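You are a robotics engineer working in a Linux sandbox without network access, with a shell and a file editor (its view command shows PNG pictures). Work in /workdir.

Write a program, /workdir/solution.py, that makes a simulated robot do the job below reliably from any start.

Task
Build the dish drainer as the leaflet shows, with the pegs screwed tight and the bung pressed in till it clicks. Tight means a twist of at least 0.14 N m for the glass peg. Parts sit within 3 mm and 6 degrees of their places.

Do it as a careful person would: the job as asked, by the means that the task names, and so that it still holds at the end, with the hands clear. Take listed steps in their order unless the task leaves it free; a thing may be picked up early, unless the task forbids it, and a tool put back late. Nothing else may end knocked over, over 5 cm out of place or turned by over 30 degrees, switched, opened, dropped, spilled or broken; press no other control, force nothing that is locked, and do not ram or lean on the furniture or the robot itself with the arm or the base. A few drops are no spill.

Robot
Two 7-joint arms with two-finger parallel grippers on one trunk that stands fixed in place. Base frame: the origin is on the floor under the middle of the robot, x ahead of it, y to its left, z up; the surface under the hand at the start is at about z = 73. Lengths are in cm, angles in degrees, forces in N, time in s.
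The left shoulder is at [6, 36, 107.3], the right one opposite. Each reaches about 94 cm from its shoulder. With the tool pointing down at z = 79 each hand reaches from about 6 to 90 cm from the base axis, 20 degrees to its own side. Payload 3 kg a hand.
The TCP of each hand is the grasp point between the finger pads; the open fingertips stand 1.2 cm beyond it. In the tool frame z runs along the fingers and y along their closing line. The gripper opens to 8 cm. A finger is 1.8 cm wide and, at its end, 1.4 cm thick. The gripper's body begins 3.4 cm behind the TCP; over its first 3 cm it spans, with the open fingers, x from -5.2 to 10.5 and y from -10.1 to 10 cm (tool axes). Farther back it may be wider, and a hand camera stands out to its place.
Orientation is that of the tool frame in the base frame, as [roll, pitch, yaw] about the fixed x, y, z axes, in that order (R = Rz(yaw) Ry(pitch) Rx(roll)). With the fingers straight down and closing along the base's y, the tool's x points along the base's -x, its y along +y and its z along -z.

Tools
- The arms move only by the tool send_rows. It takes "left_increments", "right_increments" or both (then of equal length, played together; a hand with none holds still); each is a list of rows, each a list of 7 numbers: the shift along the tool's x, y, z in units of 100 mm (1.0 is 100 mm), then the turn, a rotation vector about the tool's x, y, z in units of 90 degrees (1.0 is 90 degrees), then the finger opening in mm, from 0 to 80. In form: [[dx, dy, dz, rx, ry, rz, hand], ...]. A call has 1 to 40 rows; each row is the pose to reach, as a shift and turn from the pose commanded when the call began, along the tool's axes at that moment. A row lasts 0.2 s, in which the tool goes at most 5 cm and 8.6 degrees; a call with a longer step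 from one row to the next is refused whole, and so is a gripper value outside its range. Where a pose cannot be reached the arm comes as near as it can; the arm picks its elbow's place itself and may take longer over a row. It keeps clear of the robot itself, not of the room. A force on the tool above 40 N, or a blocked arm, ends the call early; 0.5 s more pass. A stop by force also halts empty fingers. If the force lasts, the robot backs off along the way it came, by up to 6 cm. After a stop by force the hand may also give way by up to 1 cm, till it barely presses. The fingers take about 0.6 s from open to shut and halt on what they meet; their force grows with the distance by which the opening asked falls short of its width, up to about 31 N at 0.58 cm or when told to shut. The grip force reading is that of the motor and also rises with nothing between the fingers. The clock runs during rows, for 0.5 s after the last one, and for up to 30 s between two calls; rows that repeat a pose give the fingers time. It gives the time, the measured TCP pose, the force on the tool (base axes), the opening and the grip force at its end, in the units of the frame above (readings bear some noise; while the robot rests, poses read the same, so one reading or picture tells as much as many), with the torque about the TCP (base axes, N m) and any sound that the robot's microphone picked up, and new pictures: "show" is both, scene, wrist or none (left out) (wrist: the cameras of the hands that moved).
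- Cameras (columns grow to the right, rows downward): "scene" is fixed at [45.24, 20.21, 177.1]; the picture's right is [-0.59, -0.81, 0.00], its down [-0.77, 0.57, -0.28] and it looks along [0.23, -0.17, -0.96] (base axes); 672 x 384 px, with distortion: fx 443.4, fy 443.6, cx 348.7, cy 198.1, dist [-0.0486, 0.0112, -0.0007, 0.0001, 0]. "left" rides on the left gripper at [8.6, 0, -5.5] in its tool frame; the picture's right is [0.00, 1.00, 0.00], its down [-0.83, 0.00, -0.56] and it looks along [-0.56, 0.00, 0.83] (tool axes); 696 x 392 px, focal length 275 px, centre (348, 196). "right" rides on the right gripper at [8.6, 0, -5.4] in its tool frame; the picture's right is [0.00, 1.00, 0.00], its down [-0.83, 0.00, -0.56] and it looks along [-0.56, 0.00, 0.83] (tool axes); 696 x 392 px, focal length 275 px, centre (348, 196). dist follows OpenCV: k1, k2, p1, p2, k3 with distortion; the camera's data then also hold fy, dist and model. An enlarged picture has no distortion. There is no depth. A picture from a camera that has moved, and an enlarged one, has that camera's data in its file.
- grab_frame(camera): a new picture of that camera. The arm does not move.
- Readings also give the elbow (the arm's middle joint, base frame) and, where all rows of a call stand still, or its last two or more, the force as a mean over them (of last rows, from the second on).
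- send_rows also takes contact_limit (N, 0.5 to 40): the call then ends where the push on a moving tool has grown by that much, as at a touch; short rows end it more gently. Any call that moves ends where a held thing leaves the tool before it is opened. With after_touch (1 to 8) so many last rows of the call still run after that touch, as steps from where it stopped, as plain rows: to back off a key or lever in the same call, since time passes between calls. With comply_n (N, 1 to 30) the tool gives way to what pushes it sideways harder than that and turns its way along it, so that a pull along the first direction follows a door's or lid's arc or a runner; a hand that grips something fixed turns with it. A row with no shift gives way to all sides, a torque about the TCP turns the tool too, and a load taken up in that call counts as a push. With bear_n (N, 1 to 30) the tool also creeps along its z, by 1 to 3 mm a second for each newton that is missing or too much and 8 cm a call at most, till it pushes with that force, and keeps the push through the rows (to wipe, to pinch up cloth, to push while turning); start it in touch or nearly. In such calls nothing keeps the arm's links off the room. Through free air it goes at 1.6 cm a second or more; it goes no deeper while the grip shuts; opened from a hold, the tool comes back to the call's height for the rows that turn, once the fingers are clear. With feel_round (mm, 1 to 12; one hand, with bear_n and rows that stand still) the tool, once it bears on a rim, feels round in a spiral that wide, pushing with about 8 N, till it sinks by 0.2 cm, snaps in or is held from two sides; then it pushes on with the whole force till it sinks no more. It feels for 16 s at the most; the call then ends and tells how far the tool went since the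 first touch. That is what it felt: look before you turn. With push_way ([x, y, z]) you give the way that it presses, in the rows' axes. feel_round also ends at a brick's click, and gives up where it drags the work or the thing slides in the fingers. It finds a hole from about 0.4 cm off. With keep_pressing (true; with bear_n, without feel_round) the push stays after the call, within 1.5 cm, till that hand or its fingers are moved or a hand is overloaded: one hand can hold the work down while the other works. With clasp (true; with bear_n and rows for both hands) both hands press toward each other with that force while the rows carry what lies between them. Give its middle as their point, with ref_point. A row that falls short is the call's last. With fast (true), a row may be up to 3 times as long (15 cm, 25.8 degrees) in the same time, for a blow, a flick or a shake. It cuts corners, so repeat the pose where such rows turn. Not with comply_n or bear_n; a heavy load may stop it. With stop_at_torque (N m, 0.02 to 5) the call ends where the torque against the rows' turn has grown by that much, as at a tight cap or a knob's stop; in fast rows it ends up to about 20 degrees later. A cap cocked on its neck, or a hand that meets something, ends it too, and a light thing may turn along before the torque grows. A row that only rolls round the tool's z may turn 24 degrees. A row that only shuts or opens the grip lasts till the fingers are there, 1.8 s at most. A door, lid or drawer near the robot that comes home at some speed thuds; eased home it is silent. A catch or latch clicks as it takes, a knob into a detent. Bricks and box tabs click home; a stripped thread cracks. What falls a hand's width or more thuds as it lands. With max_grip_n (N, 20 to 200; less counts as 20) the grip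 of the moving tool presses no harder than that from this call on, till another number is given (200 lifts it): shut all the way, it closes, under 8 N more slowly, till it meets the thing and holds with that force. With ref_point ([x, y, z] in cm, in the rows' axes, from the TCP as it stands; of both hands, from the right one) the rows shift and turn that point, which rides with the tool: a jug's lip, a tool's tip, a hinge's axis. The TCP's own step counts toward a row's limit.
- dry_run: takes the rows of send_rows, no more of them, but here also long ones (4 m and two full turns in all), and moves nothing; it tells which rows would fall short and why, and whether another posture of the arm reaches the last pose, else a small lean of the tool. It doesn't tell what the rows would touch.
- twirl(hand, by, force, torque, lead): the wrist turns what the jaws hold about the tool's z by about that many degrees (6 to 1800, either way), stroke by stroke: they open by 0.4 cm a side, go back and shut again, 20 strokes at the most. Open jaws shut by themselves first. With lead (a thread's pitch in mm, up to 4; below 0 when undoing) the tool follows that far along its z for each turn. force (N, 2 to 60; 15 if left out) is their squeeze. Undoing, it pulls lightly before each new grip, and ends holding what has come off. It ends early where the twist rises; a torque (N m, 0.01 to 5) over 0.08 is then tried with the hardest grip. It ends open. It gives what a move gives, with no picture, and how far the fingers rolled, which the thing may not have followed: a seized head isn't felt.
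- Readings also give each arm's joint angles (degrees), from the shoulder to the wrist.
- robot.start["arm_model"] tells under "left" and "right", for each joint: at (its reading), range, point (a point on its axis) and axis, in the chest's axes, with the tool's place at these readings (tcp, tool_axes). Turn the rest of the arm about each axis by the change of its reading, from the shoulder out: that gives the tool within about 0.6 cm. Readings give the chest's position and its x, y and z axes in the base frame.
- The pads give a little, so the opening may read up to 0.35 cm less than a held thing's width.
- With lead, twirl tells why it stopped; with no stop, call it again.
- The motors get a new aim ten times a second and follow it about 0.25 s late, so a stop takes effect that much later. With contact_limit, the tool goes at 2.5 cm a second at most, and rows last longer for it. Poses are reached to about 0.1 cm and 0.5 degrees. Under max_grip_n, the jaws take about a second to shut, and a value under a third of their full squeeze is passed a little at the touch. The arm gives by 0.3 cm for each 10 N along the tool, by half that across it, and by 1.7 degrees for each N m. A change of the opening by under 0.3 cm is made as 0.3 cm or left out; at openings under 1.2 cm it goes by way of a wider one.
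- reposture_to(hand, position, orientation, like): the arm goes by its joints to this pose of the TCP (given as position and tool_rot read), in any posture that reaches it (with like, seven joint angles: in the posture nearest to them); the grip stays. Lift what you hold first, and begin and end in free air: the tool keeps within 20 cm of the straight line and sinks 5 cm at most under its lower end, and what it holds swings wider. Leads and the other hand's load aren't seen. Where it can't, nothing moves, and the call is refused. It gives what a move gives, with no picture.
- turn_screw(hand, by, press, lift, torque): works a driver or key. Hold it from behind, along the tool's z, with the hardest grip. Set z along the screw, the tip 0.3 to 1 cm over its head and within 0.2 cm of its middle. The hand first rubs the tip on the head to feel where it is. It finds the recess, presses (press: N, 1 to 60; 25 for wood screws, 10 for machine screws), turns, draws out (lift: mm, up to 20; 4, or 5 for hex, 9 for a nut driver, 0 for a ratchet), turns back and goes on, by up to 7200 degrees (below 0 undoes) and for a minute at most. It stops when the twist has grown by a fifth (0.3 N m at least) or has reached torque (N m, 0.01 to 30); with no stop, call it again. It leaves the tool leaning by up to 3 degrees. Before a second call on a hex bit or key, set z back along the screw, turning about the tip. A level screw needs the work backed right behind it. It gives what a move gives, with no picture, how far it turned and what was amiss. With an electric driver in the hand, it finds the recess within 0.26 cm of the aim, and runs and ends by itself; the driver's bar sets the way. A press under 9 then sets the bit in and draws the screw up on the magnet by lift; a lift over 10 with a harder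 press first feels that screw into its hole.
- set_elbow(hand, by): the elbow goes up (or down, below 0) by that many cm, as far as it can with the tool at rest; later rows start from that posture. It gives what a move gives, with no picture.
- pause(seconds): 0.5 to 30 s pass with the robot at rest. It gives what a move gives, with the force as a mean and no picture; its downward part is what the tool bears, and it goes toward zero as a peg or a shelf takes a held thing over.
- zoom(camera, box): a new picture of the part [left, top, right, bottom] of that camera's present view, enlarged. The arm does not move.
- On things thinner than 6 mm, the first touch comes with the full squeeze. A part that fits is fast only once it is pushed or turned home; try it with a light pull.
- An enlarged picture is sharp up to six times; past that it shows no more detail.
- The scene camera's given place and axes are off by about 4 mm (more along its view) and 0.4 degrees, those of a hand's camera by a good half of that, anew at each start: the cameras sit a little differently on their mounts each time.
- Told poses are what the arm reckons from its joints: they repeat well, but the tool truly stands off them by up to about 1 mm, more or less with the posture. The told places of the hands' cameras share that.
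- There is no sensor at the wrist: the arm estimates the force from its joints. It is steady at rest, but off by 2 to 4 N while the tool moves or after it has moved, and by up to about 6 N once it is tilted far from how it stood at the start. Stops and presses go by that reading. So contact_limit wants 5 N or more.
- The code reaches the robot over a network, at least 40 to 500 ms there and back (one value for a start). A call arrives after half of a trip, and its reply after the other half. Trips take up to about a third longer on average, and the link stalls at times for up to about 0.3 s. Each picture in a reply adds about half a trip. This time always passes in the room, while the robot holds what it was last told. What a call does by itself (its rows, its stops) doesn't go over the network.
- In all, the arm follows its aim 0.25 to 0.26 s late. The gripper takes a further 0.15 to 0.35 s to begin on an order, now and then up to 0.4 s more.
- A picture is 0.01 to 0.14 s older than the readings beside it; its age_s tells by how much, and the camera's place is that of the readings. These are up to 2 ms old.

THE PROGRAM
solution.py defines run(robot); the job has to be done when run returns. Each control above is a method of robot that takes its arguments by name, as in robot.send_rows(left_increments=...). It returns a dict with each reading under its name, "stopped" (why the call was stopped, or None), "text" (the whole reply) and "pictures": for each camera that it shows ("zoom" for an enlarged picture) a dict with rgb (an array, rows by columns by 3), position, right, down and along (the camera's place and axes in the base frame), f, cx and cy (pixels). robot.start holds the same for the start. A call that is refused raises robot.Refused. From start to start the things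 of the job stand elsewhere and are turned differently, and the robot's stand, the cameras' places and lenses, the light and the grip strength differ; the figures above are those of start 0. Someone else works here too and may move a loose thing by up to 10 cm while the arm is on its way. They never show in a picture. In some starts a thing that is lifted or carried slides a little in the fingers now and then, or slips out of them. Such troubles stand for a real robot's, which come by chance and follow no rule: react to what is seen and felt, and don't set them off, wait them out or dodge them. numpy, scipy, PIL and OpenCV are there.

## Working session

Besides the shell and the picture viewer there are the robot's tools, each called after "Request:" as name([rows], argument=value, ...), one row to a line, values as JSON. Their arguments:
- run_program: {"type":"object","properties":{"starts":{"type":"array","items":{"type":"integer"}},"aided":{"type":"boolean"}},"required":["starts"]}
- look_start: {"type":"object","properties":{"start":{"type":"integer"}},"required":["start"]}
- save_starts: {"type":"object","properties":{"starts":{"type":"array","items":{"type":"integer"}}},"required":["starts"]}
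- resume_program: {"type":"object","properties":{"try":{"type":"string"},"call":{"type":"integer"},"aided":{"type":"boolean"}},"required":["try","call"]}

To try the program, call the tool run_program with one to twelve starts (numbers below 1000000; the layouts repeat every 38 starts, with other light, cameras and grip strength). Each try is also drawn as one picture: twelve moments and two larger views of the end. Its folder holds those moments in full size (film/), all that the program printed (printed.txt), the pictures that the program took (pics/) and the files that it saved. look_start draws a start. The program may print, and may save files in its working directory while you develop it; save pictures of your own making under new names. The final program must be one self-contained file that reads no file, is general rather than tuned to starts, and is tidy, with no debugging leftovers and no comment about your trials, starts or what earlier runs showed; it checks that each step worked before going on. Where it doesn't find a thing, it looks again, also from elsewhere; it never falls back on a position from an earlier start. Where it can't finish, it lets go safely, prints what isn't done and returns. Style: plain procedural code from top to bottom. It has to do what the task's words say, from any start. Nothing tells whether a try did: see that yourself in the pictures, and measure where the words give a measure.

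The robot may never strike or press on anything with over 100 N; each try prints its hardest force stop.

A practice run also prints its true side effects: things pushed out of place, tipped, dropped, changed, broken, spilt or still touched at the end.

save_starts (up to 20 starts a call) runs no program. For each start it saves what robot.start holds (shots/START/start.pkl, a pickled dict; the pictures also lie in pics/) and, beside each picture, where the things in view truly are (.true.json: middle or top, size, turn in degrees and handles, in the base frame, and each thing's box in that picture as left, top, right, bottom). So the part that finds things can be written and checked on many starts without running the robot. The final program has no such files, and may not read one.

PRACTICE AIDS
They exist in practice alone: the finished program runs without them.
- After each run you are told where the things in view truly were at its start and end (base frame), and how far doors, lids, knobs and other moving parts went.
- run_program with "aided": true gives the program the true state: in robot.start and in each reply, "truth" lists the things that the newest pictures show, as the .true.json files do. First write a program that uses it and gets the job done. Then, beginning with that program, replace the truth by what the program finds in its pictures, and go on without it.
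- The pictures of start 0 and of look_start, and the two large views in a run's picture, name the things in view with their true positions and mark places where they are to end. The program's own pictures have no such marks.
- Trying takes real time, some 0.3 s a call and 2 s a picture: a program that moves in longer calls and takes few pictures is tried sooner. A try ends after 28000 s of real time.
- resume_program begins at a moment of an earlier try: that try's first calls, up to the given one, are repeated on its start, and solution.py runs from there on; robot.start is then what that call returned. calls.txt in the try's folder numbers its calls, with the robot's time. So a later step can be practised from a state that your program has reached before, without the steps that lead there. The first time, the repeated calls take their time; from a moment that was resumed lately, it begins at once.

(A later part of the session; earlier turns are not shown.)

```bash
cd /workdir && cat t71.py; echo ------; cat t72.py; echo ------; cat t73.py; echo -----; cat t51.py; echo ----; cat e14.py; echo ----; cat src/90_dbg.py src/91_dev.py
```

```text
from t13 import *
def setup():
    scene(380021)   # any Bx=76.5 start for the arm model
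    B=shift(76.5,8.5,74); S['board']=B; S['base']=shift(71.8,9.0,74); base=S['base']; S['mapped']=True
    P=[]
    for kind,goal in leaflet_steps()[:10]:
        P.append({'kind':kind,'pose':base@raised(goal,-.4*(kind=='peg')),'fitted':True,'sure':True})
    P.append({'kind':'holder','pose':shift(69.7,48.5,73.7)@turn('z',46+90),'fitted':False,'sure':True})
    P.append({'kind':'divider','pose':B@SLOTS['divider'][0],'fitted':False,'sure':True})
    P.append({'kind':'bung','pose':shift(88.8,-29.3,74),'fitted':False,'sure':True})
    S['parts']=P
if __name__=='__main__':
    setup(); S['white']['left']=white_level(geo.load('runs/025_start380021/pics/000_left.png')['rgb'])
    V=[make_view('left',geo.load(f'runs/025_start380021/pics/{n}_zoom.png'),8.) for n in (363,365,367)]
    known=S['parts']+[{'kind':'hoop','pose':S['board']@SLOTS['hoop'][k]} for k in (2,4)]
    T=find('hoop',V,known,(90,32,10)); print(T); np.save('/tmp/h.npy',T)
    p={'kind':'hoop','pose':T,'fitted':False,'sure':True}; S['parts'].append(p)
    print(carry(T,[(5.5,0,0),(5.5,0,6.2),(0,0,8.23),(-5.5,0,6.2),(-5.5,0,0)]))
    for skew in (0,10,-10,20,-20,30,-30,40,-40):
        cost,tools=access('hoop',T,surroundings(p),skew); G,sp,gc,pt=grips_of('hoop'); tot=cost+gc
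        h,g=np.unravel_index(np.argmin(tot),tot.shape)
        print(skew,np.isfinite(tot).sum(),tot[h,g],HANDS[h],pt[g],lean_and_yaw(HANDS[h],tools[h,g]))
------
from t71 import *
setup(); T0=np.load('/tmp/h.npy')
for dz,tilt in ((0.7,0),(0.9,0),(1.1,8)):
    c=carry(T0,middle_of('hoop')); T=shift(*c)@shift(0,0,dz)@turn('y',tilt)@shift(*-c)@T0
    p={'kind':'hoop','pose':T,'fitted':False,'sure':True}; S['parts'].append(p)
    print(carry(T,[(5.5,0,0),(5.5,0,6.2),(0,0,8.23),(-5.5,0,6.2),(-5.5,0,0)])[:,2])
    for skew in (0,10,-10,20,-20,30,-30,40,-40):
        cost,tools=access('hoop',T,surroundings(p),skew); G,sp,gc,pt=grips_of('hoop'); tot=cost+gc
        h,g=np.unravel_index(np.argmin(tot),tot.shape)
        print(skew,np.isfinite(tot).sum(),'%.1f'%tot[h,g],HANDS[h],pt[g],lean_and_yaw(HANDS[h],tools[h,g]))
    S['parts'].pop()
# raw reach at the near leg
H=surroundings()
for pt in carry(T,[(-5.5,0,z) for z in (0.5,2,4,6)]+[(-4.9,0,7.6),(-3,0,8.23)]):
    best=[]
    for lean in range(0,56,5):
      for az in range(-60,61,15):
        for yaw in range(-180,180,15):
            ax=np.array([np.sin(np.radians(az)),-np.cos(np.radians(az)),0])
            A=shift(*pt)@turn(ax,lean)@facing((0,0,0),yaw)@shift(0,0,-1.0); best.append((A,lean,az,yaw))
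    A=np.array([b[0] for b in best]); st=strain('left',A); ok=np.isfinite(st); fr=np.full(len(A),-9.); fr[ok]=room('left',A[ok],hand_points(1.6),H)
    k=np.argmin(np.where(fr>0.0,st,np.inf)); print(pt,ok.sum(),(fr>0).sum(),'min lean',min([b[1] for b,o in zip(best,ok) if o],default=None),best[k][1:],st[k],fr[k])
------
from t71 import *
D='runs/025_start380021/pics/'
setup()
F=sorted(glob.glob(D+'*_zoom.png'))
P=[geo.load(f) for f in F]
print([(f[-12:-9],round(p['f'])) for f,p in zip(F[:22],P)])
p0=geo.load(D+'000_left.png'); S['white']['left']=white_level(p0['rgb'])
i=[k for k,p in enumerate(P[:22]) if 900<p['f']<1100][2]
print(i)
base=S['base']; S['base']=S['board']
V=lambda k,w=8.:make_view('left',P[k],w)
print(calibrate('left',[V(i-2),V(i-1),V(i+2)],[V(i),V(i+1),V(i+3,4.0)]))
S['base']=base
pickle.dump(S['mount']['left'],open('/tmp/mount.pkl','wb'))
V=[make_view('left',geo.load(D+f'{n}_zoom.png'),8.) for n in (363,365,367)]
known=S['parts']+[{'kind':'hoop','pose':S['board']@SLOTS['hoop'][k]} for k in (2,4)]
S['verbose']=1
T=find('hoop',V,known,(90,32,10)); np.save('/tmp/h2.npy',T)
p={'kind':'hoop','pose':T,'fitted':False,'sure':True}; S['parts'].append(p)
print(carry(T,[(5.5,0,0),(5.5,0,6.2),(0,0,8.23),(-5.5,0,6.2),(-5.5,0,0)]))
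for skew in (0,10,-10,20,-20,30,-30,40,-40):
    cost,tools=access('hoop',T,surroundings(p),skew); G,sp,gc,pt=grips_of('hoop'); tot=cost+gc
    h,g=np.unravel_index(np.argmin(tot),tot.shape)
    print(skew,np.isfinite(tot).sum(),tot[h,g],HANDS[h],pt[g],lean_and_yaw(HANDS[h],tools[h,g]))
for v in V:
    v.pop('dbg',None)
fit(KIT['hoop'],T,V,(1e-4,)*6,0.1); mont.mont([v['dbg'] for v in V],'/tmp/m.png',2,1.0,0)
-----
# fallen hoops of run 018: is there a grip, and a way to the hanging place?
from t13 import *
import glob, re
def cases(run='018'):
    for d in sorted(glob.glob(f'runs/{run}_start*'), key=lambda d:int(d.split('start')[1])):
        L=open(d+'/log.txt').read().split('\n'); s=int(d.split('start')[1]); cp=None; kind=None; last=None
        for l in L:
            m=re.search(r'#\d+ DROP (\w+) at',l)
            if m or ' STEP ' in l or ' leg ' in l or ' drag ' in l:
                if last: yield last
                last=None
                if m or cp: cp=None
            if m: kind=m[1]
            m=re.search(r'CHECKPOINT (d\d+)',l)
            if m: cp=m[1]
            m=re.search(r'find (\w+) ([\d.]+) \[(.*?)\] \[(.*?)\] yaw (\S+)',l)
            if m and cp and m[1]==kind:
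                c=np.array(m[3].split(),float); z=unit(np.array(m[4].split(),float)); y=np.radians(float(m[5]))
                x=np.array([np.cos(y),np.sin(y),0.]); x[2]=-(x@z)/z[2] if abs(z[2])>0.1 else 0; x=unit(x-z*(x@z))
                T=np.eye(4); T[:3,:3]=np.c_[x,np.cross(z,x),z]; T[:3,3]=c
                last=(s,d,cp,kind,T@shift(*-middle_of(kind)))
def load(s,d,cp,kind,T):
    scene(s); c=pickle.load(open(f'{d}/cp_{cp}.pkl','rb'))
    for k in ('parts','base','board'): S[k]=c[k]
    p=[p for p in S['parts'] if p['kind']==kind and p['pose'] is None][-1]; p['pose']=T
    return p
if __name__=='__main__':
  for case in cases():
    if case[3]!='hoop': continue
    p=load(*case); t0=time.time()
    if len(sys.argv)>1: S['parts']=[q for q in S['parts'] if q is p or q['kind']!='hoop' or q['fitted']]
    for skew in (0,10,-10,20,-20,30,-30):
        cost,tools=access('hoop',p['pose'],surroundings(p),skew); G,sp,gc,_=grips_of('hoop'); tot=cost+gc
        if np.isfinite(tot).any(): break
    h,g=np.unravel_index(np.argmin(tot),tot.shape)
    print(case[0],case[2],carry(inv(S['base']),centre_of(p)),'tilt %.0f'%angle(p['pose'][:3,2],UP),'fitted',sum(q['fitted'] and q['kind']=='hoop' for q in S['parts']),'skew',skew,'n',np.isfinite(tot).sum(),'best %.1f'%tot[h,g],HANDS[h],carry(G[g],(0,0,1)),lean_and_yaw(HANDS[h],tools[h,g])[3:],'%.1fs'%(time.time()-t0))
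  print(len(G))
----
# drop experiment: parts are let go on their way, to see where they land and whether they are recovered
DROPS = {"rail": 0, "peg": 1, "hoop": 2, "bung": 1, "holder": 1, "divider": 1}
NAMES = {"rail": "rail", "peg": "peg", "hoop": "hoop", "bung": "bung", "holder": "holder", "divider": "divider"}
_take, _send, _screw, _draw, _locate = take, send, screw, draw_nearer, locate
def take(part, leg, lift=3):
    ok = _take(part, leg, lift)
    S["drop"] = None
    if ok and lift and not part.get("dropped") and (part["kind"] != "holder" or S["step"] == 12) and S["step"] in S["plan"] and part["kind"] == S["kind"]:
        S["plan"].remove(S["step"]); S["drop"] = S["rng"].uniform(0, 13); part["dropped"] = True
    return ok
def send(hand, poses, opening=None, **options):
    if S.get("drop") is None or hand not in S["held"] or not poses:
        return _send(hand, poses, opening, **options)
    way = np.cumsum(np.linalg.norm(np.diff([T[:3, 3] for T in [tool(hand)] + poses], axis=0), axis=1))
    i = min(int(np.searchsorted(way, S["drop"])), max(len(poses) - 4, 0), 16); part = S["held"][hand]; start = tool(hand)
    rows = [list(as_six(inv(start) @ T) / (10, 10, 10, 90, 90, 90)) + [0 if k < i - 1 else min(80, 10 * part["width"] + 25)] for k, T in enumerate(poses[:i + 3])]
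    S["reply"] = S["robot"].send_rows(**{hand + "_increments": rows}); told(hand, len(rows), "DROP", start)
    note("DROP", part["kind"], "at %.1f" % S["drop"], poses[i][:3, 3]); S["drop"] = None
    _send(hand, [raised(tool(hand), 3)]); grip(hand, 0); S["just"] = part["kind"]
    return False
def locate(part):
    if S.pop("just", None): checkpoint("d%d" % S["calls"])
    S["located"] = S.get("located", 0) + 1
    if S["located"] > 18: return False
    places = [(x, y, 0) for x in (0, -24) for y in (-30, 0, 30)]
    last = carry(inv(S["board"]), part["seen"] if part["seen"] is not None else S["board"][:3, 3]) * (1, 1, 0)
    for place in [last] + sorted(places, key=lambda place: np.linalg.norm(place - last))[:2]:
        part["pose"] = None; survey(None, place); truth_note(part["kind"])
        if part["pose"] is not None and inspect(part): return True
    return False
def truth_note(k):
    known = [centre_of(p) for p in standing() if p["fitted"]] + [carry(S["board"] @ T, middle_of(k)) for T in SLOTS.get(k, [])]
    note("TRUTH", k, [(t["centre"], t["yaw"], t["tilt"]) for t in S.get("truth", []) if k in t["name"] and (t["tilt"] > 6 or all(np.linalg.norm(c - t["centre"]) > 0.8 for c in known)) and (k != "peg" or t["tilt"] > 6)])
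_inspect = inspect
def inspect(part):
    ok = _inspect(part); truth_note(part["kind"]); return ok
def screw(hand):
    S["reply"] = S["robot"].twirl(hand=hand, by=100, force=15, torque=TIGHT, lead=1); told(hand, 0, "twirl", tool(hand))
    S["screws"] = S.get("screws", 0) + 1
    return True
class Spy:
    def __init__(s, r): s.r = r
    def __getattr__(s, n): return getattr(s.r, n)
    def zoom(s, **k):
        r = s.r.zoom(**k); t = r.get("truth") or []
        t = t.get("things", t) if isinstance(t, dict) else t
        if isinstance(t, dict): t = sum([v.get("things", v) if isinstance(v, dict) else v for v in t.values()], [])
        S["truth"] = t
        import json; open("truth.txt", "a").write(json.dumps([S.get("calls", 0) + 1, t]) + "\n")
        return r
def run(robot):
    try:
        wake(robot); S["robot"] = Spy(robot); get_ready(); checkpoint("ready"); draw_nearer()
        rng = S["rng"] = np.random.default_rng(int(S["base"][0, 3] * 1000) + 7)
        S["plan"] = [int(rng.integers(2, 6))] + [int(x) for x in 6 + rng.permutation(5)[:3]] + [11, 12, 13]
        bad = []
        for n, (kind, goal) in enumerate(steps()):
            S["step"], S["kind"] = n, kind
            try: ok = install(kind, goal)
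            except Exception: ok = False; note(traceback.format_exc())
            note("STEP", n, kind, ok); checkpoint("s%d" % n)
            if not ok: bad.append(kind); clear_hands()
            if not ok and kind in ("rail", "holder"): break
        print(bad); clear_hands()
    except Exception:
        note(traceback.format_exc()); print(traceback.format_exc()[-200:])
----
import os, pickle, time, traceback  # dbg
np.set_printoptions(precision=2, suppress=True, linewidth=220)  # dbg
def note(*a):  # dbg
    if S.get("logfile") == "-": return print(*a)  # dbg
    with open(S.get("logfile", "log.txt"), "a") as f: print(S.get("reply", {}).get("time_s", ""), "#%d" % S.get("calls", 0), *a, file=f)  # dbg
def draw(view, pairs, T):  # dbg
    im = view.setdefault("dbg", np.ascontiguousarray(np.clip(view["rgb"] * 190 / S["white"][view["hand"]][1], 0, 255).astype(np.uint8)[:, :, ::-1]))  # dbg
    for p, r in zip(project(view, carry(T, pairs[0])), misses(view, pairs, T)):  # dbg
        cv2.circle(im, (int(round(p[0])), int(round(p[1]))), 1, (0, 255, 0) if abs(r) < 1.5 else (0, 0, 255), -1)  # dbg
    if "tag" in view: cv2.imwrite(view["tag"] + ".jpg", im)  # dbg
def keep(view):  # dbg
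    S["calls"] = S.get("calls", 0) + 1; S["pics"] = S.get("pics", 2) + 1  # dbg
    view["tag"] = "d%04d" % S["calls"]; note("pic", view["hand"], view["tag"], "f%.0f" % view["f"], "w", view["width"])  # dbg
def told(hand, n, options, A):  # dbg
    S["calls"] = S.get("calls", 0) + 1; r = S["reply"]; T = tool(hand)  # dbg
    more = " | ".join(l for l in r["text"].split("\n") if not l.startswith(("left_", "right_", "chest", "time_s", "stops so far", "force stops so", "hardest press")) and "joints allow" not in l)  # dbg
    if isinstance(options, dict): options = " ".join("%s=%s" % (k[:7], v) for k, v in options.items() if k != "push_way")  # dbg
    note("  ", hand[0], n, T[:3, 3], "y%.0f t%.0f" % (heading(-T[:3, 0]), angle(-UP, T[:3, 2])), "e", T[:3, 3] - A[:3, 3], Rotation.from_matrix(T[:3, :3] @ A[:3, :3].T).as_rotvec(degrees=True).round(1), "F", reading(hand, "contact_force"), "T", reading(hand, "torque"), "w", reading(hand, "width"), "q", np.r_[reading(hand, "joint angles"), reading(hand, "elbow")].round(0).astype(int), options or "", more)  # dbg
def checkpoint(name):  # dbg
    note("CHECKPOINT", name, "call", S["calls"])  # dbg
    pickle.dump({k: v for k, v in S.items() if k not in ("robot", "reply", "grips")}, open("cp_%s.pkl" % name, "wb"))  # dbg
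def restore(robot, blob):  # dbg
    import base64, zlib  # dbg
    S.update(pickle.loads(zlib.decompress(base64.b64decode(blob))), robot=robot, reply=robot.start, grips={})  # dbg
```

```bash
cd /workdir && cat src/40_look.py src/45_find.py
```

```text
# ---------------------------------------------------------------- looking

def snap(hand, box=(0, 0, 696, 392)):
    picture = S["robot"].zoom(camera=hand, box=[int(round(b)) for b in box])["pictures"]["zoom"]
    view = make_view(hand, picture, float(reading(hand, "width")))
    keep(view)  # dbg
    return view


def look(hand, points, most=4.0):
    """A picture that is enlarged, by `most` at the most, to show these points."""
    size = np.array([696, 392])
    whole = {"hand": hand, "tool": tool(hand), "f": S["focal"][hand], "centre": size / 2}
    pixels = np.clip(project(whole, points), 0, size)
    low, high = pixels.min(0), pixels.max(0)
    half = size / 2 * np.clip(np.max((high - low + 30) / size), 1 / most, 1)
    middle = np.clip((low + high) / 2, half, size - half)
    return snap(hand, np.r_[middle - half, middle + half])


def viewpoint(hand, target, distance, yaw=0, lean=0):
    """The tool pose at which the camera has the target in the middle of its picture."""
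    T = facing((0, 0, 0), yaw, lean)
    return shift(*(target - carry(T @ S["mount"][hand], (0, 0, distance)))) @ T


def find_base(view):
    """The base's pose, or None: where a white rim of its size has the blue-grey board all round it."""
    chance = np.random.default_rng(0)
    hidden = hidden_mask(view) > 0
    board, white = mask_of(view, "board"), mask_of(view, "white")
    contrast = np.where(hidden, 0, board - white).astype(np.float32)
    along = np.linspace(0, 1, 8)[:, None, None]
    corners = block((-1, 1), (-1, 1), (1,))[[0, 1, 3, 2]]
    ring = (corners + along * (np.roll(corners, 1, 0) - corners)).reshape(-1, 3)
    points = np.vstack([ring * (10.7, 17.2, 1.2), ring * (8.7, 15.2, 1.2), ring * (4, 10, 1.2)])
    weights = np.repeat([1, -0.7, -0.3], len(ring)) / len(ring)
    x = np.zeros((1, 6))
    for scale in 0.5 ** np.arange(6):
        x = np.repeat(x, 6000 // len(x), 0)
        x[:, [0, 1, 5]] += chance.uniform(-1, 1, (len(x), 3)) * scale * np.array([14, 14, 25])
        T = S["base"] @ poses_of(UPRIGHT, x)
        pixels = np.clip(project(view, points @ T[:, :3, :3].transpose(0, 2, 1) + T[:, None, :3, 3]), -9, 999)
        x = x[np.argsort(-sample(contrast, pixels) @ weights)[:20]]
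    if not S["mapped"]:
        S["board"] = S["base"] @ nudge(x[0])
    T, quality = fit(BASE, S["base"] @ nudge(x[0]), [view], [2, 2, 0.5, 0, 0, 3], 1.2)
    note("find base q%.2f" % quality, as_six(T))  # dbg
    return T if quality > 0.5 else None


def pad_edges(view):
    """The edges of the black finger pads, whose places are known: (points, normals, material) in groups."""
    groups = []
    for side in (-1, 1):
        def at(x, y, z):
            return np.array([[x, side * (view["width"] / 2 + y), z]])
        for start, end, inside in ((at(0.865, 0.94, -0.3), at(0.865, 0.94, 0.7), at(0.865, 0.5, 0)),
                                   (at(-0.7, 0.8, -0.577), at(0.7, 0.8, -0.577), at(0, 0.5, -0.577)),
                                   (at(0.865, 0.35, 0.964), at(0.865, 0.85, 0.964), at(0.865, 0.5, 0)),
                                   (at(-0.852, 0.35, -0.556), at(-0.852, 0.75, -0.556), at(0, 0.5, -0.577))):
            points, normals = walk(view, view["tool"], start, end, project(view, carry(view["tool"], inside[0])), 5)
            pixels = project(view, carry(view["tool"], points))
            keep = np.all((pixels > 5) & (pixels < np.array(view["rgb"].shape[1::-1]) - 6), axis=1)
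            if keep.any():
                groups.append((points[keep], normals[keep], "dark"))
    return groups


def rough_shift(hand, pad_views):
    """The shift of the camera from its told place at which the pads' edges are darker inside than outside."""
    S["mount"][hand] = S["told_mount"][hand]
    shifts = block(*[np.linspace(-most, most, 31) for most in (0.9, 0.9, 1.5)])
    score = -2 * np.sum(shifts ** 2, 1)
    for view in pad_views:
        level = np.log(cv2.GaussianBlur(view["rgb"].sum(2), (0, 0), 2) + 9)
        for points, normals, _ in pad_edges(view):
            pixels = project(view, carry(inv(S["mount"][hand]), points[::3]) - shifts[:, None], np.eye(4))
            inner, outer = (sample(level, pixels + way * normals[::3], np.nan) for way in (-6, 6))
            score += np.nansum(np.clip((outer - inner) / 0.3, -0.5, 1), 1)
    return shifts[np.argmax(score)]


def calibrate(hand, base_views, pad_views):
    """Finds where the hand's camera truly sits, and the base's pose, from the base's outline and the pads."""
    told, guess = S["told_mount"][hand], S["base"]
    spread = np.r_[[0.5] * 3, [0.4] * 3, 1, 1, 1, 0.03, 0.03, 2, [0.04] * 6 * len(base_views)]
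    x = np.r_[rough_shift(hand, pad_views), np.zeros(len(spread) - 3)]

    def base_in(k, x):
        wobble = base_views[k]["tool"] @ nudge(x[12 + 6 * k:18 + 6 * k]) @ inv(base_views[k]["tool"])
        return wobble @ guess @ nudge(x[6:12])

    def errors(x):
        mount = told @ nudge(x[:6])
        return np.concatenate(
            [misses(v, p, base_in(k, x), v["tool"] @ mount) for k, (v, p) in enumerate(zip(base_views, on_base))]
            + [0.5 * misses(v, p, v["tool"], v["tool"] @ mount) for v, p in zip(pad_views, on_pads)])

    for reach in (20, 16, 10, 6, 4, 4, 3, 3):
        S["mount"][hand] = told @ nudge(x[:6])
        on_base = [match(v, outline(v, BASE, base_in(k, x), hidden_mask(v)), base_in(k, x), reach)
                   for k, v in enumerate(base_views)]
        on_pads = [match(v, pad_edges(v), v["tool"], min(reach + 1, 10)) for v in pad_views]
        x = solve(errors, x, spread, 0.4 * reach)
    S["mount"][hand] = told @ nudge(x[:6])
    note("calibrated", hand, x[:6], "base", as_six(guess @ nudge(x[6:12])), np.mean(np.abs(errors(x)) < 1))  # dbg
    return guess @ nudge(x[6:12]), np.mean(np.abs(errors(x)) < 1)


def learn_camera(hand):
    side = side_of(hand)
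    base_views, pad_views = [], []
    for yaw, lean, offset, distance in ((25, 8, 8, 25), (0, 0, 4, 27), (-35, -5, 6, 27)):
        target = carry(S["base"], (0, side * offset, BOSS_TOP))
        bring_in(hand, viewpoint(hand, target, distance, side * yaw, lean), 8.0)
        base_views.append(snap(hand, (80, 45, 616, 347)))
        if yaw == 0:
            pad_views += [snap(hand, (150, 235, 330, 345)), snap(hand, (366, 235, 546, 345))]
    grip(hand, 4.0)
    pad_views.append(snap(hand, (218, 220, 478, 366)))
    return calibrate(hand, base_views, pad_views)


def wake(robot):
    """Takes in the start's readings."""
    S.update(robot=robot, reply=robot.start, opening={}, shoulder={}, told_mount={},
             mount={}, white={}, focal={}, held={}, parts=[], grips={}, clicks=0, mapped=False)
    chest = np.array(robot.start["chest axes"]).T
    for hand in HANDS:
        picture = robot.start["pictures"][hand]
        S["opening"][hand] = 8.0
        S["shoulder"][hand] = robot.start["chest position"] + chest @ robot.start["arm_model"][hand]["point"][0]
        S["mount"][hand] = S["told_mount"][hand] = inv(tool(hand)) @ camera_pose(picture)
        S["white"][hand], S["focal"][hand] = white_level(picture["rgb"]), picture["f"]


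# ---------------------------------------------------------------- finding the parts

def specks(kind, count=70):
    """Points spread through the part, many of them near its ends, in groups of one material that each must show."""
    chance = np.random.default_rng(0)
    pieces = KIT[kind]["pieces"]
    sizes = np.array([np.linalg.norm(np.ptp(corners, axis=0)) for corners, _ in pieces])
    groups = {}
    for (corners, material), size in zip(pieces, sizes):
        n = int(round(count * size / sizes.sum()))
        a, b = corners[chance.integers(len(corners), size=(2, n))]
        points = a + chance.beta(0.4, 0.4, (n, 1)) * (b - a)
        if kind == "rail":  # or a pose that bridges two rails would seem as good
            points[n // 3:, 0] = np.linspace(-10, 10, n - n // 3)
        points += (corners.mean(0) - points) * np.minimum(0.2 / np.ptp(corners, axis=0), 0.5)
        if kind == "hoop":
            a, b = corners.reshape(2, -1, 3).mean(1)
            points = a + (np.arange(n)[:, None] + 0.5) / n * (b - a)
        limb = int(corners[:, 0].mean() / 5)
        groups.setdefault((material, limb), []).append(points - middle_of(kind))
    return [(np.vstack(points), material) for (material, _), points in groups.items()]


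def evidence(view, material, others):
    """For each pixel, from -1 to 1, whether it speaks against or for the material; nan where it can't tell."""
    hidden = hidden_mask(view) > 0
    if material == "pale":  # it shows against the board, not against the table or the base
        like, against = mask_of(view, "white"), 1
        board, base = carry(S["board"], BOARD * (0.97, 0.99, 0)), carry(S["base"], BASE["pieces"][0][0])
        hidden |= (like > 0.3) & (paint(view, [board]) <= paint(view, [base], 2))
    else:
        like = mask_of(view, material)
        against = 0.15 + 0.85 * np.maximum(mask_of(view, "board"), mask_of(view, "white"))
    like = np.clip(1.5 * like, 0, 1)
    image = (like - against * (1 - like)) * (1 - paint(view, others, 1))
    return np.where(hidden, np.nan, image).astype(np.float32)


def poses_of(rest, x):
    """Poses from rows of: the middle's place, a lean about x and y, a yaw."""
    T = np.tile(np.eye(4), (len(x), 1, 1))
    lean = Rotation.from_rotvec(x[:, 3:6] * (1, 1, 0), degrees=True)
    T[:, :3, :3] = (lean * Rotation.from_rotvec(x[:, 3:6] * (0, 0, 1), degrees=True)).as_matrix() @ rest[:3, :3]
    T[:, :3, 3] = x[:, :3]
    return T


def agreement(groups, T, views, images, stands=True):
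    """How well the pictures bear out each of the poses T, from -1 to 1."""
    shares = []
    for points, material in groups:
        world = points @ T[:, :3, :3].transpose(0, 2, 1) + T[:, None, :3, 3]
        values = np.hstack([sample(image[material], np.clip(project(view, world), -9, 999), np.nan)
                            for view, image in zip(views, images)])
        if stands:
            values[np.hstack([behind_stand(view, world) for view in views])] = np.nan
        seen = np.isfinite(values).sum(1)
        weight = np.maximum(seen + 0.25 * (values.shape[1] - seen), len(points) * min(len(views), 1.5))
        shares.append(np.nansum(values, 1) / weight)
    return (np.mean(shares, 0) + np.min(shares, 0)) / 2


def widened(image, pixels):
    """The evidence spread out, so that a guess which is off by some pixels still finds support."""
    kernel = cv2.getStructuringElement(cv2.MORPH_ELLIPSE, (2 * pixels + 1,) * 2)
    spread = cv2.dilate(cv2.GaussianBlur(np.nan_to_num(image), (0, 0), pixels / 4), kernel)
    return cv2.GaussianBlur(spread, (0, 0), pixels / 2) + 0 * image


def on_table(points):
    """Whether these points lie low over the table, and not on the leaflet."""
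    x, y, z = carry(inv(S["board"]), points).T
    return (np.abs(y) < TABLE[:, 1].max()) & ((x < 19) | (np.abs(y) > 22)) & (z < 12)


def varied(x):
    """The rows of poses without those that are much like an earlier one."""
    return x[np.sort(np.unique(np.round(x[:, [0, 1, 2, 5]] / (1.5, 1.5, 1.5, 20)), axis=0, return_index=True)[1])]


def search(kind, views, others, near):
    """Poses, best first, at which the part's colours fill the places where the views would show it.

    They lie within near[2] of the point near[:2]."""
    chance = np.random.default_rng(len(others))
    groups, ground, found = specks(kind), relief([]), []
    images = [{m: evidence(view, m, others) for m in {m for _, m in groups}} for view in views]
    scales = [view["f"] / np.linalg.norm(eye(view)[:3, 3] - (*near[:2], S["board"][2, 3])) for view in views]
    blurred = [{m: widened(e, int(0.4 * scale) + 1) for m, e in image.items()} for image, scale in zip(images, scales)]
    for rest in KIT[kind]["rests"]:
        height = carry(resting(kind, rest, 0, 0, 0), middle_of(kind))[2]

        def merit(x, maps):
            gap = x[:, 2] - height - level_at(ground, x)
            return (agreement(groups, poses_of(rest, x), views, maps, maps is images and kind in SLOTS)
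                    - 0.003 * np.hypot(x[:, 3], x[:, 4]) - 0.03 * np.abs(gap) - np.maximum(-gap - 1, 0))

        def improve(x, maps, steps):
            for size in steps:
                moves = chance.normal(size=(len(x), 24, 6)) * size * np.array([0.6, 0.6, 0.4, 4, 4, 8])
                moves *= chance.random(moves.shape) < 0.6
                moves[:, 0] = 0
                tried = x[:, None] + moves
                x = tried[np.arange(len(x)), merit(tried.reshape(-1, 6), maps).reshape(len(x), -1).argmax(1)]
            return x[np.argsort(-merit(x, maps))]

        guesses = [np.zeros((0, 6))]
        for (view, image), (points, material) in itertools.product(zip(views, images), groups):
            pixels = np.argwhere(np.nan_to_num(image[material]) > 0.6)[:, ::-1]
            if len(pixels) > 5:
                x = np.zeros((20000, 6))
                x[:, 5] = chance.uniform(-180, 180, len(x))
                x[::3, 5] = heading(S["board"][:3, 0]) + 90 * np.round(x[::3, 5] / 90)
                propped = np.arange(len(x)) % 2
                x[:, 3:5] = propped[:, None] * chance.normal(0, 12, (len(x), 2))
                above = height + propped * chance.uniform(0, 3, len(x))
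                arm = np.einsum("nij,nj->ni", poses_of(rest, x)[:, :3, :3], chance.choice(points, len(x)))
                pixels = chance.choice(pixels, len(x))
                for _ in range(2):
                    x[:, :3] = on_level(view, pixels, (level_at(ground, x) + above + arm[:, 2])[:, None]) - arm
                guesses.append(x)
        x = np.vstack(guesses)
        x = x[on_table(x[:, :3]) & (np.linalg.norm(x[:, :2] - near[:2], axis=1) < near[2])]
        if len(x):
            x = chance.permutation(x)[:20000]
            x = improve(varied(x[np.argsort(-merit(x, blurred))])[:100], blurred, (1.5, 1.2, 1, 1, 0.7, 0.5))
            x = varied(x)[:24]
            for slot in SLOTS.get(kind, []) if rest is UPRIGHT else []:
                guess = as_six(S["board"] @ slot @ shift(*middle_of(kind)))
                if np.linalg.norm(guess[:2] - near[:2]) < near[2]:
                    x = np.vstack([x, guess])
            x = improve(x, images, 0.8 ** np.arange(12))
            chosen = []
            for value, pose in zip(merit(x, images), poses_of(rest, x) @ shift(*-middle_of(kind))):
                if len(chosen) < 3 and all(apart(kind, pose, taken) > 0.8 for _, taken in chosen):
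                    chosen.append((value, pose))
            found += chosen
    return sorted(found, key=lambda pair: -pair[0])


def twins_of(kind):
    return np.array([turn("z", 360 * k / KIT[kind]["twins"]) for k in range(KIT[kind]["twins"])])


def apart(kind, A, B):
    """How far, at the most, a point of the part lies from its like, between two poses."""
    corners = corners_of(kind)
    if KIT[kind]["twins"] > 2:
        corners = corners * (0, 0, 1)
    return min(np.linalg.norm(carry(A, corners) - carry(B @ twin, corners), axis=1).max()
               for twin in twins_of(kind)[:2])


def levelled(kind, pose):
    """The nearest pose, with the same middle, in which the part would rest on a level top."""
    up = pose[2, :3]
    if KIT[kind]["twins"] > 2 and abs(up[2]) < 0.7:
        up = unit(up * (1, 1, 0))
    else:
        up = np.sign(up) * (np.abs(up) == np.abs(up).max())
    up, middle = pose[:3, :3] @ up, carry(pose, middle_of(kind))
    return shift(*middle) @ turn(unit(np.cross(up, UP)), angle(up, UP)) @ shift(*-middle) @ pose


def refit(kind, pose, views, play=0.6, others=()):
    """Fits a part that stands or lies somewhere: level, unless a tilt suits the views clearly better."""
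    pivot = shift(*carry(pose, middle_of(kind)))
    level = levelled(kind, pose)
    for _ in range(2):
        gap = headroom(relief([]), carry(level, corners_of(kind)))
        down = abs(gap) < 0.4 and (kind, round(level[2, 2])) != ("hoop", 1)
        spread = (1, 1, 0.2 * (not down), 0, 0, 10)
        level, quality = fit(KIT[kind], raised(level, -gap * down), views, spread, play, pivot, others)
        if down:
            break
    if quality < 0.9:
        tilted, better = fit(KIT[kind], pose, views, (1, 1, 0.3, 6, 6, 10), play, pivot, others)
        if better > quality + 0.1:
            return tilted, better
    return level, quality


def hollow_seen(poses, views):
    """From -1 to 1, whether the holder is dark within its open end and bright on its closed one."""
    votes = []
    for (pose, view), (z, way) in itertools.product(zip(poses, views), ((8.95, 1), (0, -1))):
        end = carry(pose, block(np.linspace(-3.4, 3.4, 12), np.linspace(-2.1, 2.1, 8), (z,)))
        pixels = project(view, end)
        levels = sample(view["rgb"], pixels)[sample(hidden_mask(view), pixels, 1) == 0, 1] / S["white"][view["hand"]][1]
        if way * unit(eye(view)[:3, 3] - end.mean(0)) @ pose[:3, 2] > 0.3 and len(levels) > 40:
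            votes.append(way * np.clip((0.31 - np.percentile(levels, 15)) / 0.1, -1, 1))
    return sum(votes) / max(len(votes), 1)


def marks_seen(kind, poses, views):
    """From -1 to 1, whether each view shows the holes that it would with the part at its pose."""
    if kind == "holder":
        return hollow_seen(poses, views)
    shape = {"pieces": [], "rims": KIT[kind].get("rims", ())}
    found = []
    for pose, view in zip(poses, views):
        near = max(1.5, 0.08 * view["f"] / np.linalg.norm(eye(view)[:3, 3] - pose[:3, 3]))
        pairs = match(view, outline(view, shape, pose, hidden_mask(view)), pose, round(2 * near))
        found += list(np.abs(misses(view, pairs, pose)) < near)
    return (2 * sum(found) - len(found)) / max(len(found), 30 * len(views))


def find(kind, views, known, near):
    """The pose of one more part of this kind in the views, or None."""
    hiding = [piece for part in known if kind != "hoop" for piece in pieces_of(part)]
    colours = {material for _, material in KIT[kind]["pieces"]}
    alike = [piece for part in known if KIT[part["kind"]]["pieces"][0][1] in colours for piece in pieces_of(part)]
    ground, judged = relief([]), [(0.9, 0, None)]

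    def judge(value, guess):
        pose, quality = refit(kind, guess, views, 0.6, hiding)
        # views from different sides disagree a little about the place, so each is also fitted by itself
        poses, shares = zip(*[fit(KIT[kind], pose, [view], (0.02, 0.02, 0.02, 0, 0, 0), 0.25, None, hiding)
                              for view in views])
        quality = max(quality, np.mean(shares))
        gap = headroom(ground, carry(pose, corners_of(kind)))
        total = value + quality + 0.5 * marks_seen(kind, poses, views) - 0.3 * min(abs(gap), 1)
        note("   guess", kind, "%.2f %.2f %.2f" % (value, quality, total), carry(pose, middle_of(kind)), pose[:3, 2]) if S.get("verbose") else 0  # dbg
        centre = carry(pose, middle_of(kind))
        if quality > 0.35 and on_table(centre) and all(np.linalg.norm(centre_of(p) - centre) > 1 for p in known):
            judged.append((total, value, pose))

    guesses = search(kind, views, alike, near)
    for value, guess in guesses:
        if value > max(0.25, guesses[0][0] - 0.2):
            judge(value, guess)
    _, value, best = max(judged, key=lambda entry: entry[0])
    if kind == "rail" and best is not None:  # its four long sides differ only in their holes
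        for roll in (90, 180, 270):
            judge(value, best @ shift(0, 0, 1) @ turn("x", roll) @ shift(0, 0, -1))
        _, _, best = max(judged, key=lambda entry: entry[0])
    note("find", kind, "%.2f" % max(e[0] for e in judged), *((carry(best, middle_of(kind)), best[:3, 2], "yaw %.1f" % heading(best[:3, 0])) if best is not None else ()))  # dbg
    return best


def look_around(target, distance, span, hand=None):
    """Views of a place, `span` to each side, from up to three directions."""
    hand = hand or min(HANDS, key=lambda h: np.linalg.norm(target - S["shoulder"][h]))
    heights, views = surroundings(grow=4), []
    for yaws in ((-80, -55, -30), (0,), (80, 55, 30)):
        for yaw, lean, farther in itertools.product(yaws, (0, 15, 30), (0, 7, 14)):
            T = viewpoint(hand, target, distance + farther, yaw, lean)
            if strain(hand, T) < 3 and room(hand, T[None], hand_points(8), heights)[0] > 1.5:
                bring_in(hand, T, 8.0)
                views.append(look(hand, target + block((-span, span), (-span, span), (0,))))
                break
    return views


def survey(hand, place):
    """Looks over a part of the table and notes the parts whose places aren't known."""
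    target = carry(S["board"], place)
    views = look_around(target, 38, 30, hand)
    for kind in KIT:
        for part in S["parts"]:
            if views and part["kind"] == kind and part["pose"] is None:
                part["pose"] = find(kind, views, standing(), (target[0], target[1], 30))
                if part["pose"] is None:
                    break
                part["seen"], part["sure"] = centre_of(part), False


def inspect(part):
    """Looks closely, from several sides, where the part was last seen. Returns whether it is there."""
    part["pose"], target = None, part["seen"]
    size = np.linalg.norm(np.ptp(corners_of(part["kind"]), axis=0)) / 2
    views = look_around(target, 20 + size / 2, size + 3)
    if views:
        part["pose"] = find(part["kind"], views, standing(), (target[0], target[1], size + 4))
    if part["pose"] is not None:
        part["seen"], part["sure"] = centre_of(part), True
    return part["pose"] is not None


def locate(part):
    """Looks for a part, first round its last place and then all over the table."""
    places = [(x, y, 0) for x in (0, -24) for y in (-30, 0, 30)] + [(20, -40, 0), (20, 40, 0)]
    if part["seen"] is not None:
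        last = carry(inv(S["board"]), part["seen"]) * (1, 1, 0)
        places = [last] + sorted(places, key=lambda place: np.linalg.norm(place - last))
    for place in places:
        part["pose"] = None
        survey(None, place)
        if part["pose"] is not None and inspect(part):
            return True
    return False
```

```bash
cd /workdir && ls runs | sed 's/_start.*//' | uniq -c; ls runs/025_start380021 | head -20; sed -n 312,326p runs/025_start380021/calls.txt | cut -c1-260; for d in runs/019_* runs/021_* runs/023_* runs/024_* runs/016_*; do grep -H " LOST " $d/log.txt | cut -c1-200; done
```

```text
      1 002
      1 003
      1 004
      1 005
      8 006
     12 007
      4 008
      3 009
      2 010
      4 011
      3 012
     12 013
     12 014
      6 015
     12 016
     12 017
     12 018
     12 019
     12 020
     12 021
      8 022
     12 023
     12 024
     12 025
calls.txt
film
film.png
pics
printed.txt
solution.py
312 933.2 s send_rows
313 933.4 s zoom
314 935.3 s send_rows
315 937.3 s send_rows
316 938.5 s send_rows
317 940.0 s send_rows
318 942.5 s send_rows
319 944.5 s send_rows
320 944.6 s zoom
321 946.7 s send_rows
322 946.9 s zoom
323 948.6 s send_rows
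324 948.7 s zoom
325 954.9 s send_rows
326 955.0 s zoom
runs/019_start20/log.txt:148.9 #63 LOST peg stopped in row 4 (right hand): the held thing left the tool; the commanded pose is now the measured one
runs/019_start24/log.txt:168.2 #80 LOST rail stopped in row 4 (left hand): the held thing left the tool; the commanded pose is now the measured one
runs/019_start24/log.txt:812.4 #219 LOST hoop stopped in row 4 (left hand): the held thing left the tool; the commanded pose is now the measured one
runs/019_start25/log.txt:112.6 #50 LOST rail stopped in row 4 (right hand): the held thing left the tool; the commanded pose is now the measured one
runs/019_start26/log.txt:197.5 #77 LOST rail stopped in row 6 (right hand): the held thing left the tool; the commanded pose is now the measured one
runs/019_start26/log.txt:982.8 #260 LOST hoop stopped in row 3 (left hand): the held thing left the tool; the commanded pose is now the measured one
runs/019_start26/log.txt:1024.3 #279 LOST hoop stopped in row 4 (left hand): the held thing left the tool; the commanded pose is now the measured one
runs/019_start28/log.txt:177.1 #88 LOST rail stopped in row 4 (right hand): the held thing left the tool; the commanded pose is now the measured one
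runs/021_start152/log.txt:307.7 #97 LOST peg stopped in row 4 (right hand): the held thing left the tool; the commanded pose is now the measured one
runs/021_start155/log.txt:831.0 #258 LOST hoop stopped in row 4 (left hand): the held thing left the tool; the commanded pose is now the measured one
runs/021_start156/log.txt:115.8 #49 LOST rail stopped in row 4 (right hand): the held thing left the tool; the commanded pose is now the measured one
runs/021_start156/log.txt:1112.3 #385 LOST holder stopped in row 4 (left hand): the held thing left the tool; the commanded pose is now the measured one
runs/021_start177/log.txt:1028.3 #381 LOST holder stopped in row 5 (left hand): the held thing left the tool; the commanded pose is now the measured one
runs/023_start197/log.txt:851.3 #251 LOST hoop stopped in row 4 (left hand): the held thing left the tool; the commanded pose is now the measured one
runs/024_start252/log.txt:771.9 #158 LOST hoop stopped in row 10 (left hand): the held thing left the tool; the commanded pose is now the measured one
runs/024_start254/log.txt:114.4 #48 LOST rail stopped in row 13 (right hand): the held thing left the tool; the commanded pose is now the measured one
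runs/024_start254/log.txt:582.7 #192 LOST peg stopped in row 4 (right hand): the held thing left the tool; the commanded pose is now the measured one
runs/024_start256/log.txt:840.5 #277 LOST hoop stopped in row 4 (left hand): the held thing left the tool; the commanded pose is now the measured one
runs/024_start284/log.txt:162.9 #65 LOST rail stopped in row 4 (right hand): the held thing left the tool; the commanded pose is now the measured one
runs/024_start284/log.txt:1322.3 #385 LOST holder stopped in row 5 (left hand): the held thing left the tool; the commanded pose is now the measured one
runs/016_start11/log.txt:123.7 #61 LOST rail stopped in row 4 (left hand): the held thing left the tool; the commanded pose is now the measured one
runs/016_start19/log.txt:191.8 #86 LOST peg stopped in row 4 (right hand): the held thing left the tool; the commanded pose is now the measured one
runs/016_start7/log.txt:151.9 #79 LOST rail stopped in row 7 (right hand): the held thing left the tool; the commanded pose is now the measured one
```

```bash
cd /workdir && cat t13.py; cat t56.py; cat mock.py; cat efull.py; cat ed.py
```

```text
from t10 import *
def scene(s):
    r=R(); r.start=pickle.load(open(f'shots/{s}/start.pkl','rb')); wake(r); S['logfile']='-'
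    tr=truth(s); pg=[t['centre'] for t in tr if 'peg' in t['name']]; B=np.array([min(c[0] for c in pg)+10.5,pg[0][1]+33.5,74]); S['board']=S['base']=shift(*B)
    P=[('peg',shift(*B+(-10.5+5.8*k,-33.5,0))) for k in range(4)]+[('hoop',shift(*B+(8,21.6+3.2*k,.4))) for k in range(5)]+[('divider',shift(*B+(-7.3,22.8,0))@turn('z',90))]
    for t in tr:
        for k in ('rail','bung','holder'):
            if k in t['name']:
                tilt=t['tilt'] if t['tilt']>80 else 0
                rest=turn('z',t['yaw']+(90 if k=='holder' else 0))@turn('x' if k=='rail' else 'y',180 if tilt>150 else 90 if tilt else 0)
                P.append((k,shift(*t['centre'])@rest@shift(*-middle_of(k))))
    S['parts']=[{'kind':k,'pose':T} for k,T in P]
def goals():
    B=S['base']
    return [('rail',B@shift(x,3.5,1.6)@turn('z',90)) for x in (5.5,-5.5)]+[('peg',B@shift(x,y,3.6)) for x in (5.5,-5.5) for y in STUD_Y]+[('hoop',B@shift(0,3.5+y,2.1)) for y in HOOP_HOLES]+[('bung',B@shift(*DRAIN[:2],.8)),('holder',B@shift(*FRAME,.8)),('divider',B@shift(*FRAME,1.1)@turn('z',90))]
def desc(T): return 'y%.0f/%.0f'%(heading(-T[:3,0]),angle(-UP,T[:3,2]))
if __name__=='__main__':
  for s in map(int,sys.argv[1:]):
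    scene(s); t0=time.time(); out=[]
    for kind,goal in goals():
        ps=[p for p in S['parts'] if p['kind']==kind and not p.get('done')]
        if not ps: continue
        p=min(ps,key=lambda p:(p['pose'][1,3]*(-1 if kind=='rail' else 1)+p['pose'][0,3]*.01)); o=kind[:3]+':'
        for k in range(5):
            leg=route(p,goal,surroundings(p))
            if leg is None:
                o+='NONE'
                if kind=='rail':
                    leg=route(p,goal,surroundings(*[q for q in S['parts'] if q['kind']=='peg'],p)); o+='(ok w/o pegs)' if leg else ''
                break
            G=leg['grip']; o+='%s[%.1f %s>%s s%.1f] '%(leg['hand'][0],leg['cost'],desc(leg['take']),desc(leg['leave']),carry(G,(0,0,.3))[0])
            if leg['last']: break
            p['pose']=leg['leave']@inv(G)
        p['pose']=goal; p['done']=1; out.append(o)
    print(s,S['base'][:2,3],'%.0fs'%(time.time()-t0),'; '.join(out))
from t13 import *
def load(d,cp,s=0):
    scene(s); c=pickle.load(open(f'{d}/cp_{cp}.pkl','rb'))
    for k in ('parts','base','board'): S[k]=c[k]
if __name__=='__main__':
    load('runs/020_start139','s10')
    for p in S['parts']: print(p['kind'],p['fitted'],None if p['pose'] is None else (centre_of(p),p['pose'][:3,2]))
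    p=[p for p in S['parts'] if p['kind']=='bung'][0]
    p['pose']=resting('bung',FLIPPED,69.4,-33.5,73.0)
    goal=S['base']@steps()[11][1]
    H=surroundings(p)
    print(route(p,goal,H)); print(np.isfinite(access('bung',goal,H)[0]).sum(), len(lay_bys(p,H)))
    for T in lay_bys(p,H): print(T[:3,3],T[:3,2],np.isfinite(access('bung',T,H)[0]).sum())
"""smoke test of the control flow: python3 mock.py START [extra.py]; vision is stubbed by the truth"""
import sys,os,build,json,pickle,time
s=int(sys.argv[1]); G={}
src=build.source()+('\n'+open(sys.argv[2]).read() if len(sys.argv)>2 else '')
open('/tmp/mock_src.py','w').write(src)
exec(compile(src,'/tmp/mock_src.py','exec'),G); globals().update(G)
import t13
t13.scene(s); TRUE=[dict(p) for p in t13.S['parts']]; B=t13.S['base'].copy()
if os.environ.get('FALL'):
    H=[p for p in TRUE if p['kind']=='hoop']; D=[p for p in TRUE if p['kind']=='divider'][0]
    H[0]['pose']=B@resting('hoop',turn('z',30)@turn('x',90),-19,26,-1); D['pose']=B@resting('divider',turn('z',70)@turn('x',90),-2.5,28,0)
start=pickle.load(open(f'/workdir/shots/{s}/start.pkl','rb'))
os.makedirs('/tmp/mock',exist_ok=True); os.chdir('/tmp/mock'); open('log.txt','w')
class Robot:
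    class Refused(Exception): pass
    def __init__(s):
        s.start=start; s.r=dict(start); s.t=0; s.T={}; s.w={h:8. for h in HANDS}; s.held={}; s.mount={}
        for h in HANDS:
            T=shift(*start[h+'_position']); T[:3,:3]=Rotation.from_euler('xyz',start[h+'_tool_rot'],degrees=True).as_matrix(); s.T[h]=T
            s.mount[h]=inv(T)@camera_pose(start['pictures'][h])
    def reply(s,stopped=None,**k):
        r=dict(s.r,time_s=round(s.t,1),stopped=stopped,text=s.__dict__.pop('text',''),**k)
        for h in HANDS:
            r[h+'_position']=list(s.T[h][:3,3]); r[h+'_tool_rot']=list(Rotation.from_matrix(s.T[h][:3,:3]).as_euler('xyz',degrees=True)); r[h+'_width']=s.w[h]
        return r
    def send_rows(s,left_increments=None,right_increments=None,**o):
        stopped=None
        for h,rows in (('left',left_increments),('right',right_increments)):
            if not rows: continue
            json.dumps([rows,o]); assert 1<=len(rows)<=40; A=s.T[h]; k=3 if o.get('fast') else 1
            for row in rows:
                T=A@nudge(np.array(row[:6])*(10,10,10,90,90,90)); d=as_six(inv(s.T[h])@T)
                assert np.linalg.norm(d[:3])<=5*k and (np.linalg.norm(d[3:])<=8.6*k or (abs(d[5])<=24 and np.hypot(d[3],d[4])<.01)),('step',d)
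                assert 0<=row[6]<=80
                s.T[h]=T; s.t+=.2
                if not np.isfinite(G['strain'](h,T)) and 'base' in G['S']: G['note']('MOCK: strained',h,T[:3,3])
            w=rows[-1][6]/10
            if h in s.held:
                p,I,pw=s.held[h]; p['pose']=s.T[h]@I
                if w>pw:
                    del s.held[h]
                    if p['kind']=='hoop' and abs(p['pose'][2,2])<.5:
                        p['pose']=shift(*carry(p['pose'],(0,0,8.23)))@turn('z',heading(p['pose'][:3,0]))@shift(0,0,-8.23); G['note']('MOCK hang',p['pose'][:3,3])
                    if p['kind']=='bung': p['pose']=levelled('bung',p['pose'])
                else: w=pw
            elif w<.1:
                for p in TRUE:
                    q=carry(inv(s.T[h])@p['pose'],np.vstack([filling(p['kind'])]*1)); q=q[(abs(q[:,0])<1.3)&(abs(q[:,2]-.3)<1.2)&(abs(q[:,1])<s.w[h]/2)]
                    if len(q):
                        pw=min((x[2] for x in HOLDS[p['kind']]),key=lambda x:abs(x-2*abs(q[:,1]).max()-.05)); s.held[h]=(p,inv(s.T[h])@p['pose'],pw); w=pw; break
            s.w[h]=w
        s.t+=.7
        if o.get('contact_limit')==27: s.text='heard: snap'
        if 'stop_at_torque' in o: stopped='torque'
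        return s.reply(stopped)
    def zoom(s,camera,box):
        assert all(isinstance(b,int) for b in box) and 0<=box[0]<box[2]<=696 and 0<=box[1]<box[3]<=392,box
        C=s.T[camera]@s.mount[camera]; k=696/(box[2]-box[0]); s.t+=.3
        return s.reply(pictures={'zoom':{'rgb':np.full((392,696,3),120,np.uint8),'position':C[:3,3],'right':C[:3,0],'down':C[:3,1],'along':C[:3,2],'f':275*k,'cx':(348-box[0])*k,'cy':(196-box[1])*k}})
    def twirl(s,**k): s.t+=50; s.w[k['hand']]=2.6; s.held.pop(k['hand'],0); return s.reply('torque asked')
    def set_elbow(s,**k): return s.reply()
    def pause(s,seconds): s.t+=seconds; return s.reply()
real_fit=G['fit']
def fit(shape,T,views,*a,**k):
    real_fit(shape,T,views,*a,**k); return T,.95
def find(kind,views,known=(),near=None):
    for p in TRUE:
        c=centre_of(p)
        if p['kind']==kind and (near is None or np.linalg.norm(c[:2]-near[:2])<near[2]) and not any(q['kind']==kind and np.linalg.norm(centre_of(q)-c)<1 for q in known) and not any(p is v[0] for v in R.held.values()): return p['pose'].copy()
G.update(fit=fit,find=find,find_base=lambda *a:(G['S']['base'] if G['S']['mapped'] else B).copy(),calibrate=lambda *a:(B.copy(),.99),draw=lambda *a:0)
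R=Robot(); t0=time.time(); G['run'](R)
print('sim %.0f s, calls %d, cpu %.0f s'%(R.t,G['S']['calls'],time.time()-t0), 'strained rows:',open('log.txt').read().count('MOCK'))
_run=run
def run(robot):
    try: _run(robot)
    except Exception:
        note(traceback.format_exc()); print(traceback.format_exc()[-200:])
def sub(f,*pairs):
    t=open('/workdir/src/'+f.replace('.py','')+'.py').read()
    for a,b in zip(pairs[::2],pairs[1::2]):
        assert a in t,(f,a); t=t.replace(a,b)
    open('/workdir/src/'+f.replace('.py','')+'.py','w').write(t)
def cut(f,a,b,new):
    """replace from the first a up to the next b (None: the end)"""
    t=open('/workdir/src/'+f.replace('.py','')+'.py').read(); i=t.index(a); j=len(t) if b is None else t.index(b,i+1)
    open('/workdir/src/'+f.replace('.py','')+'.py','w').write(t[:i]+new+t[j:])
```

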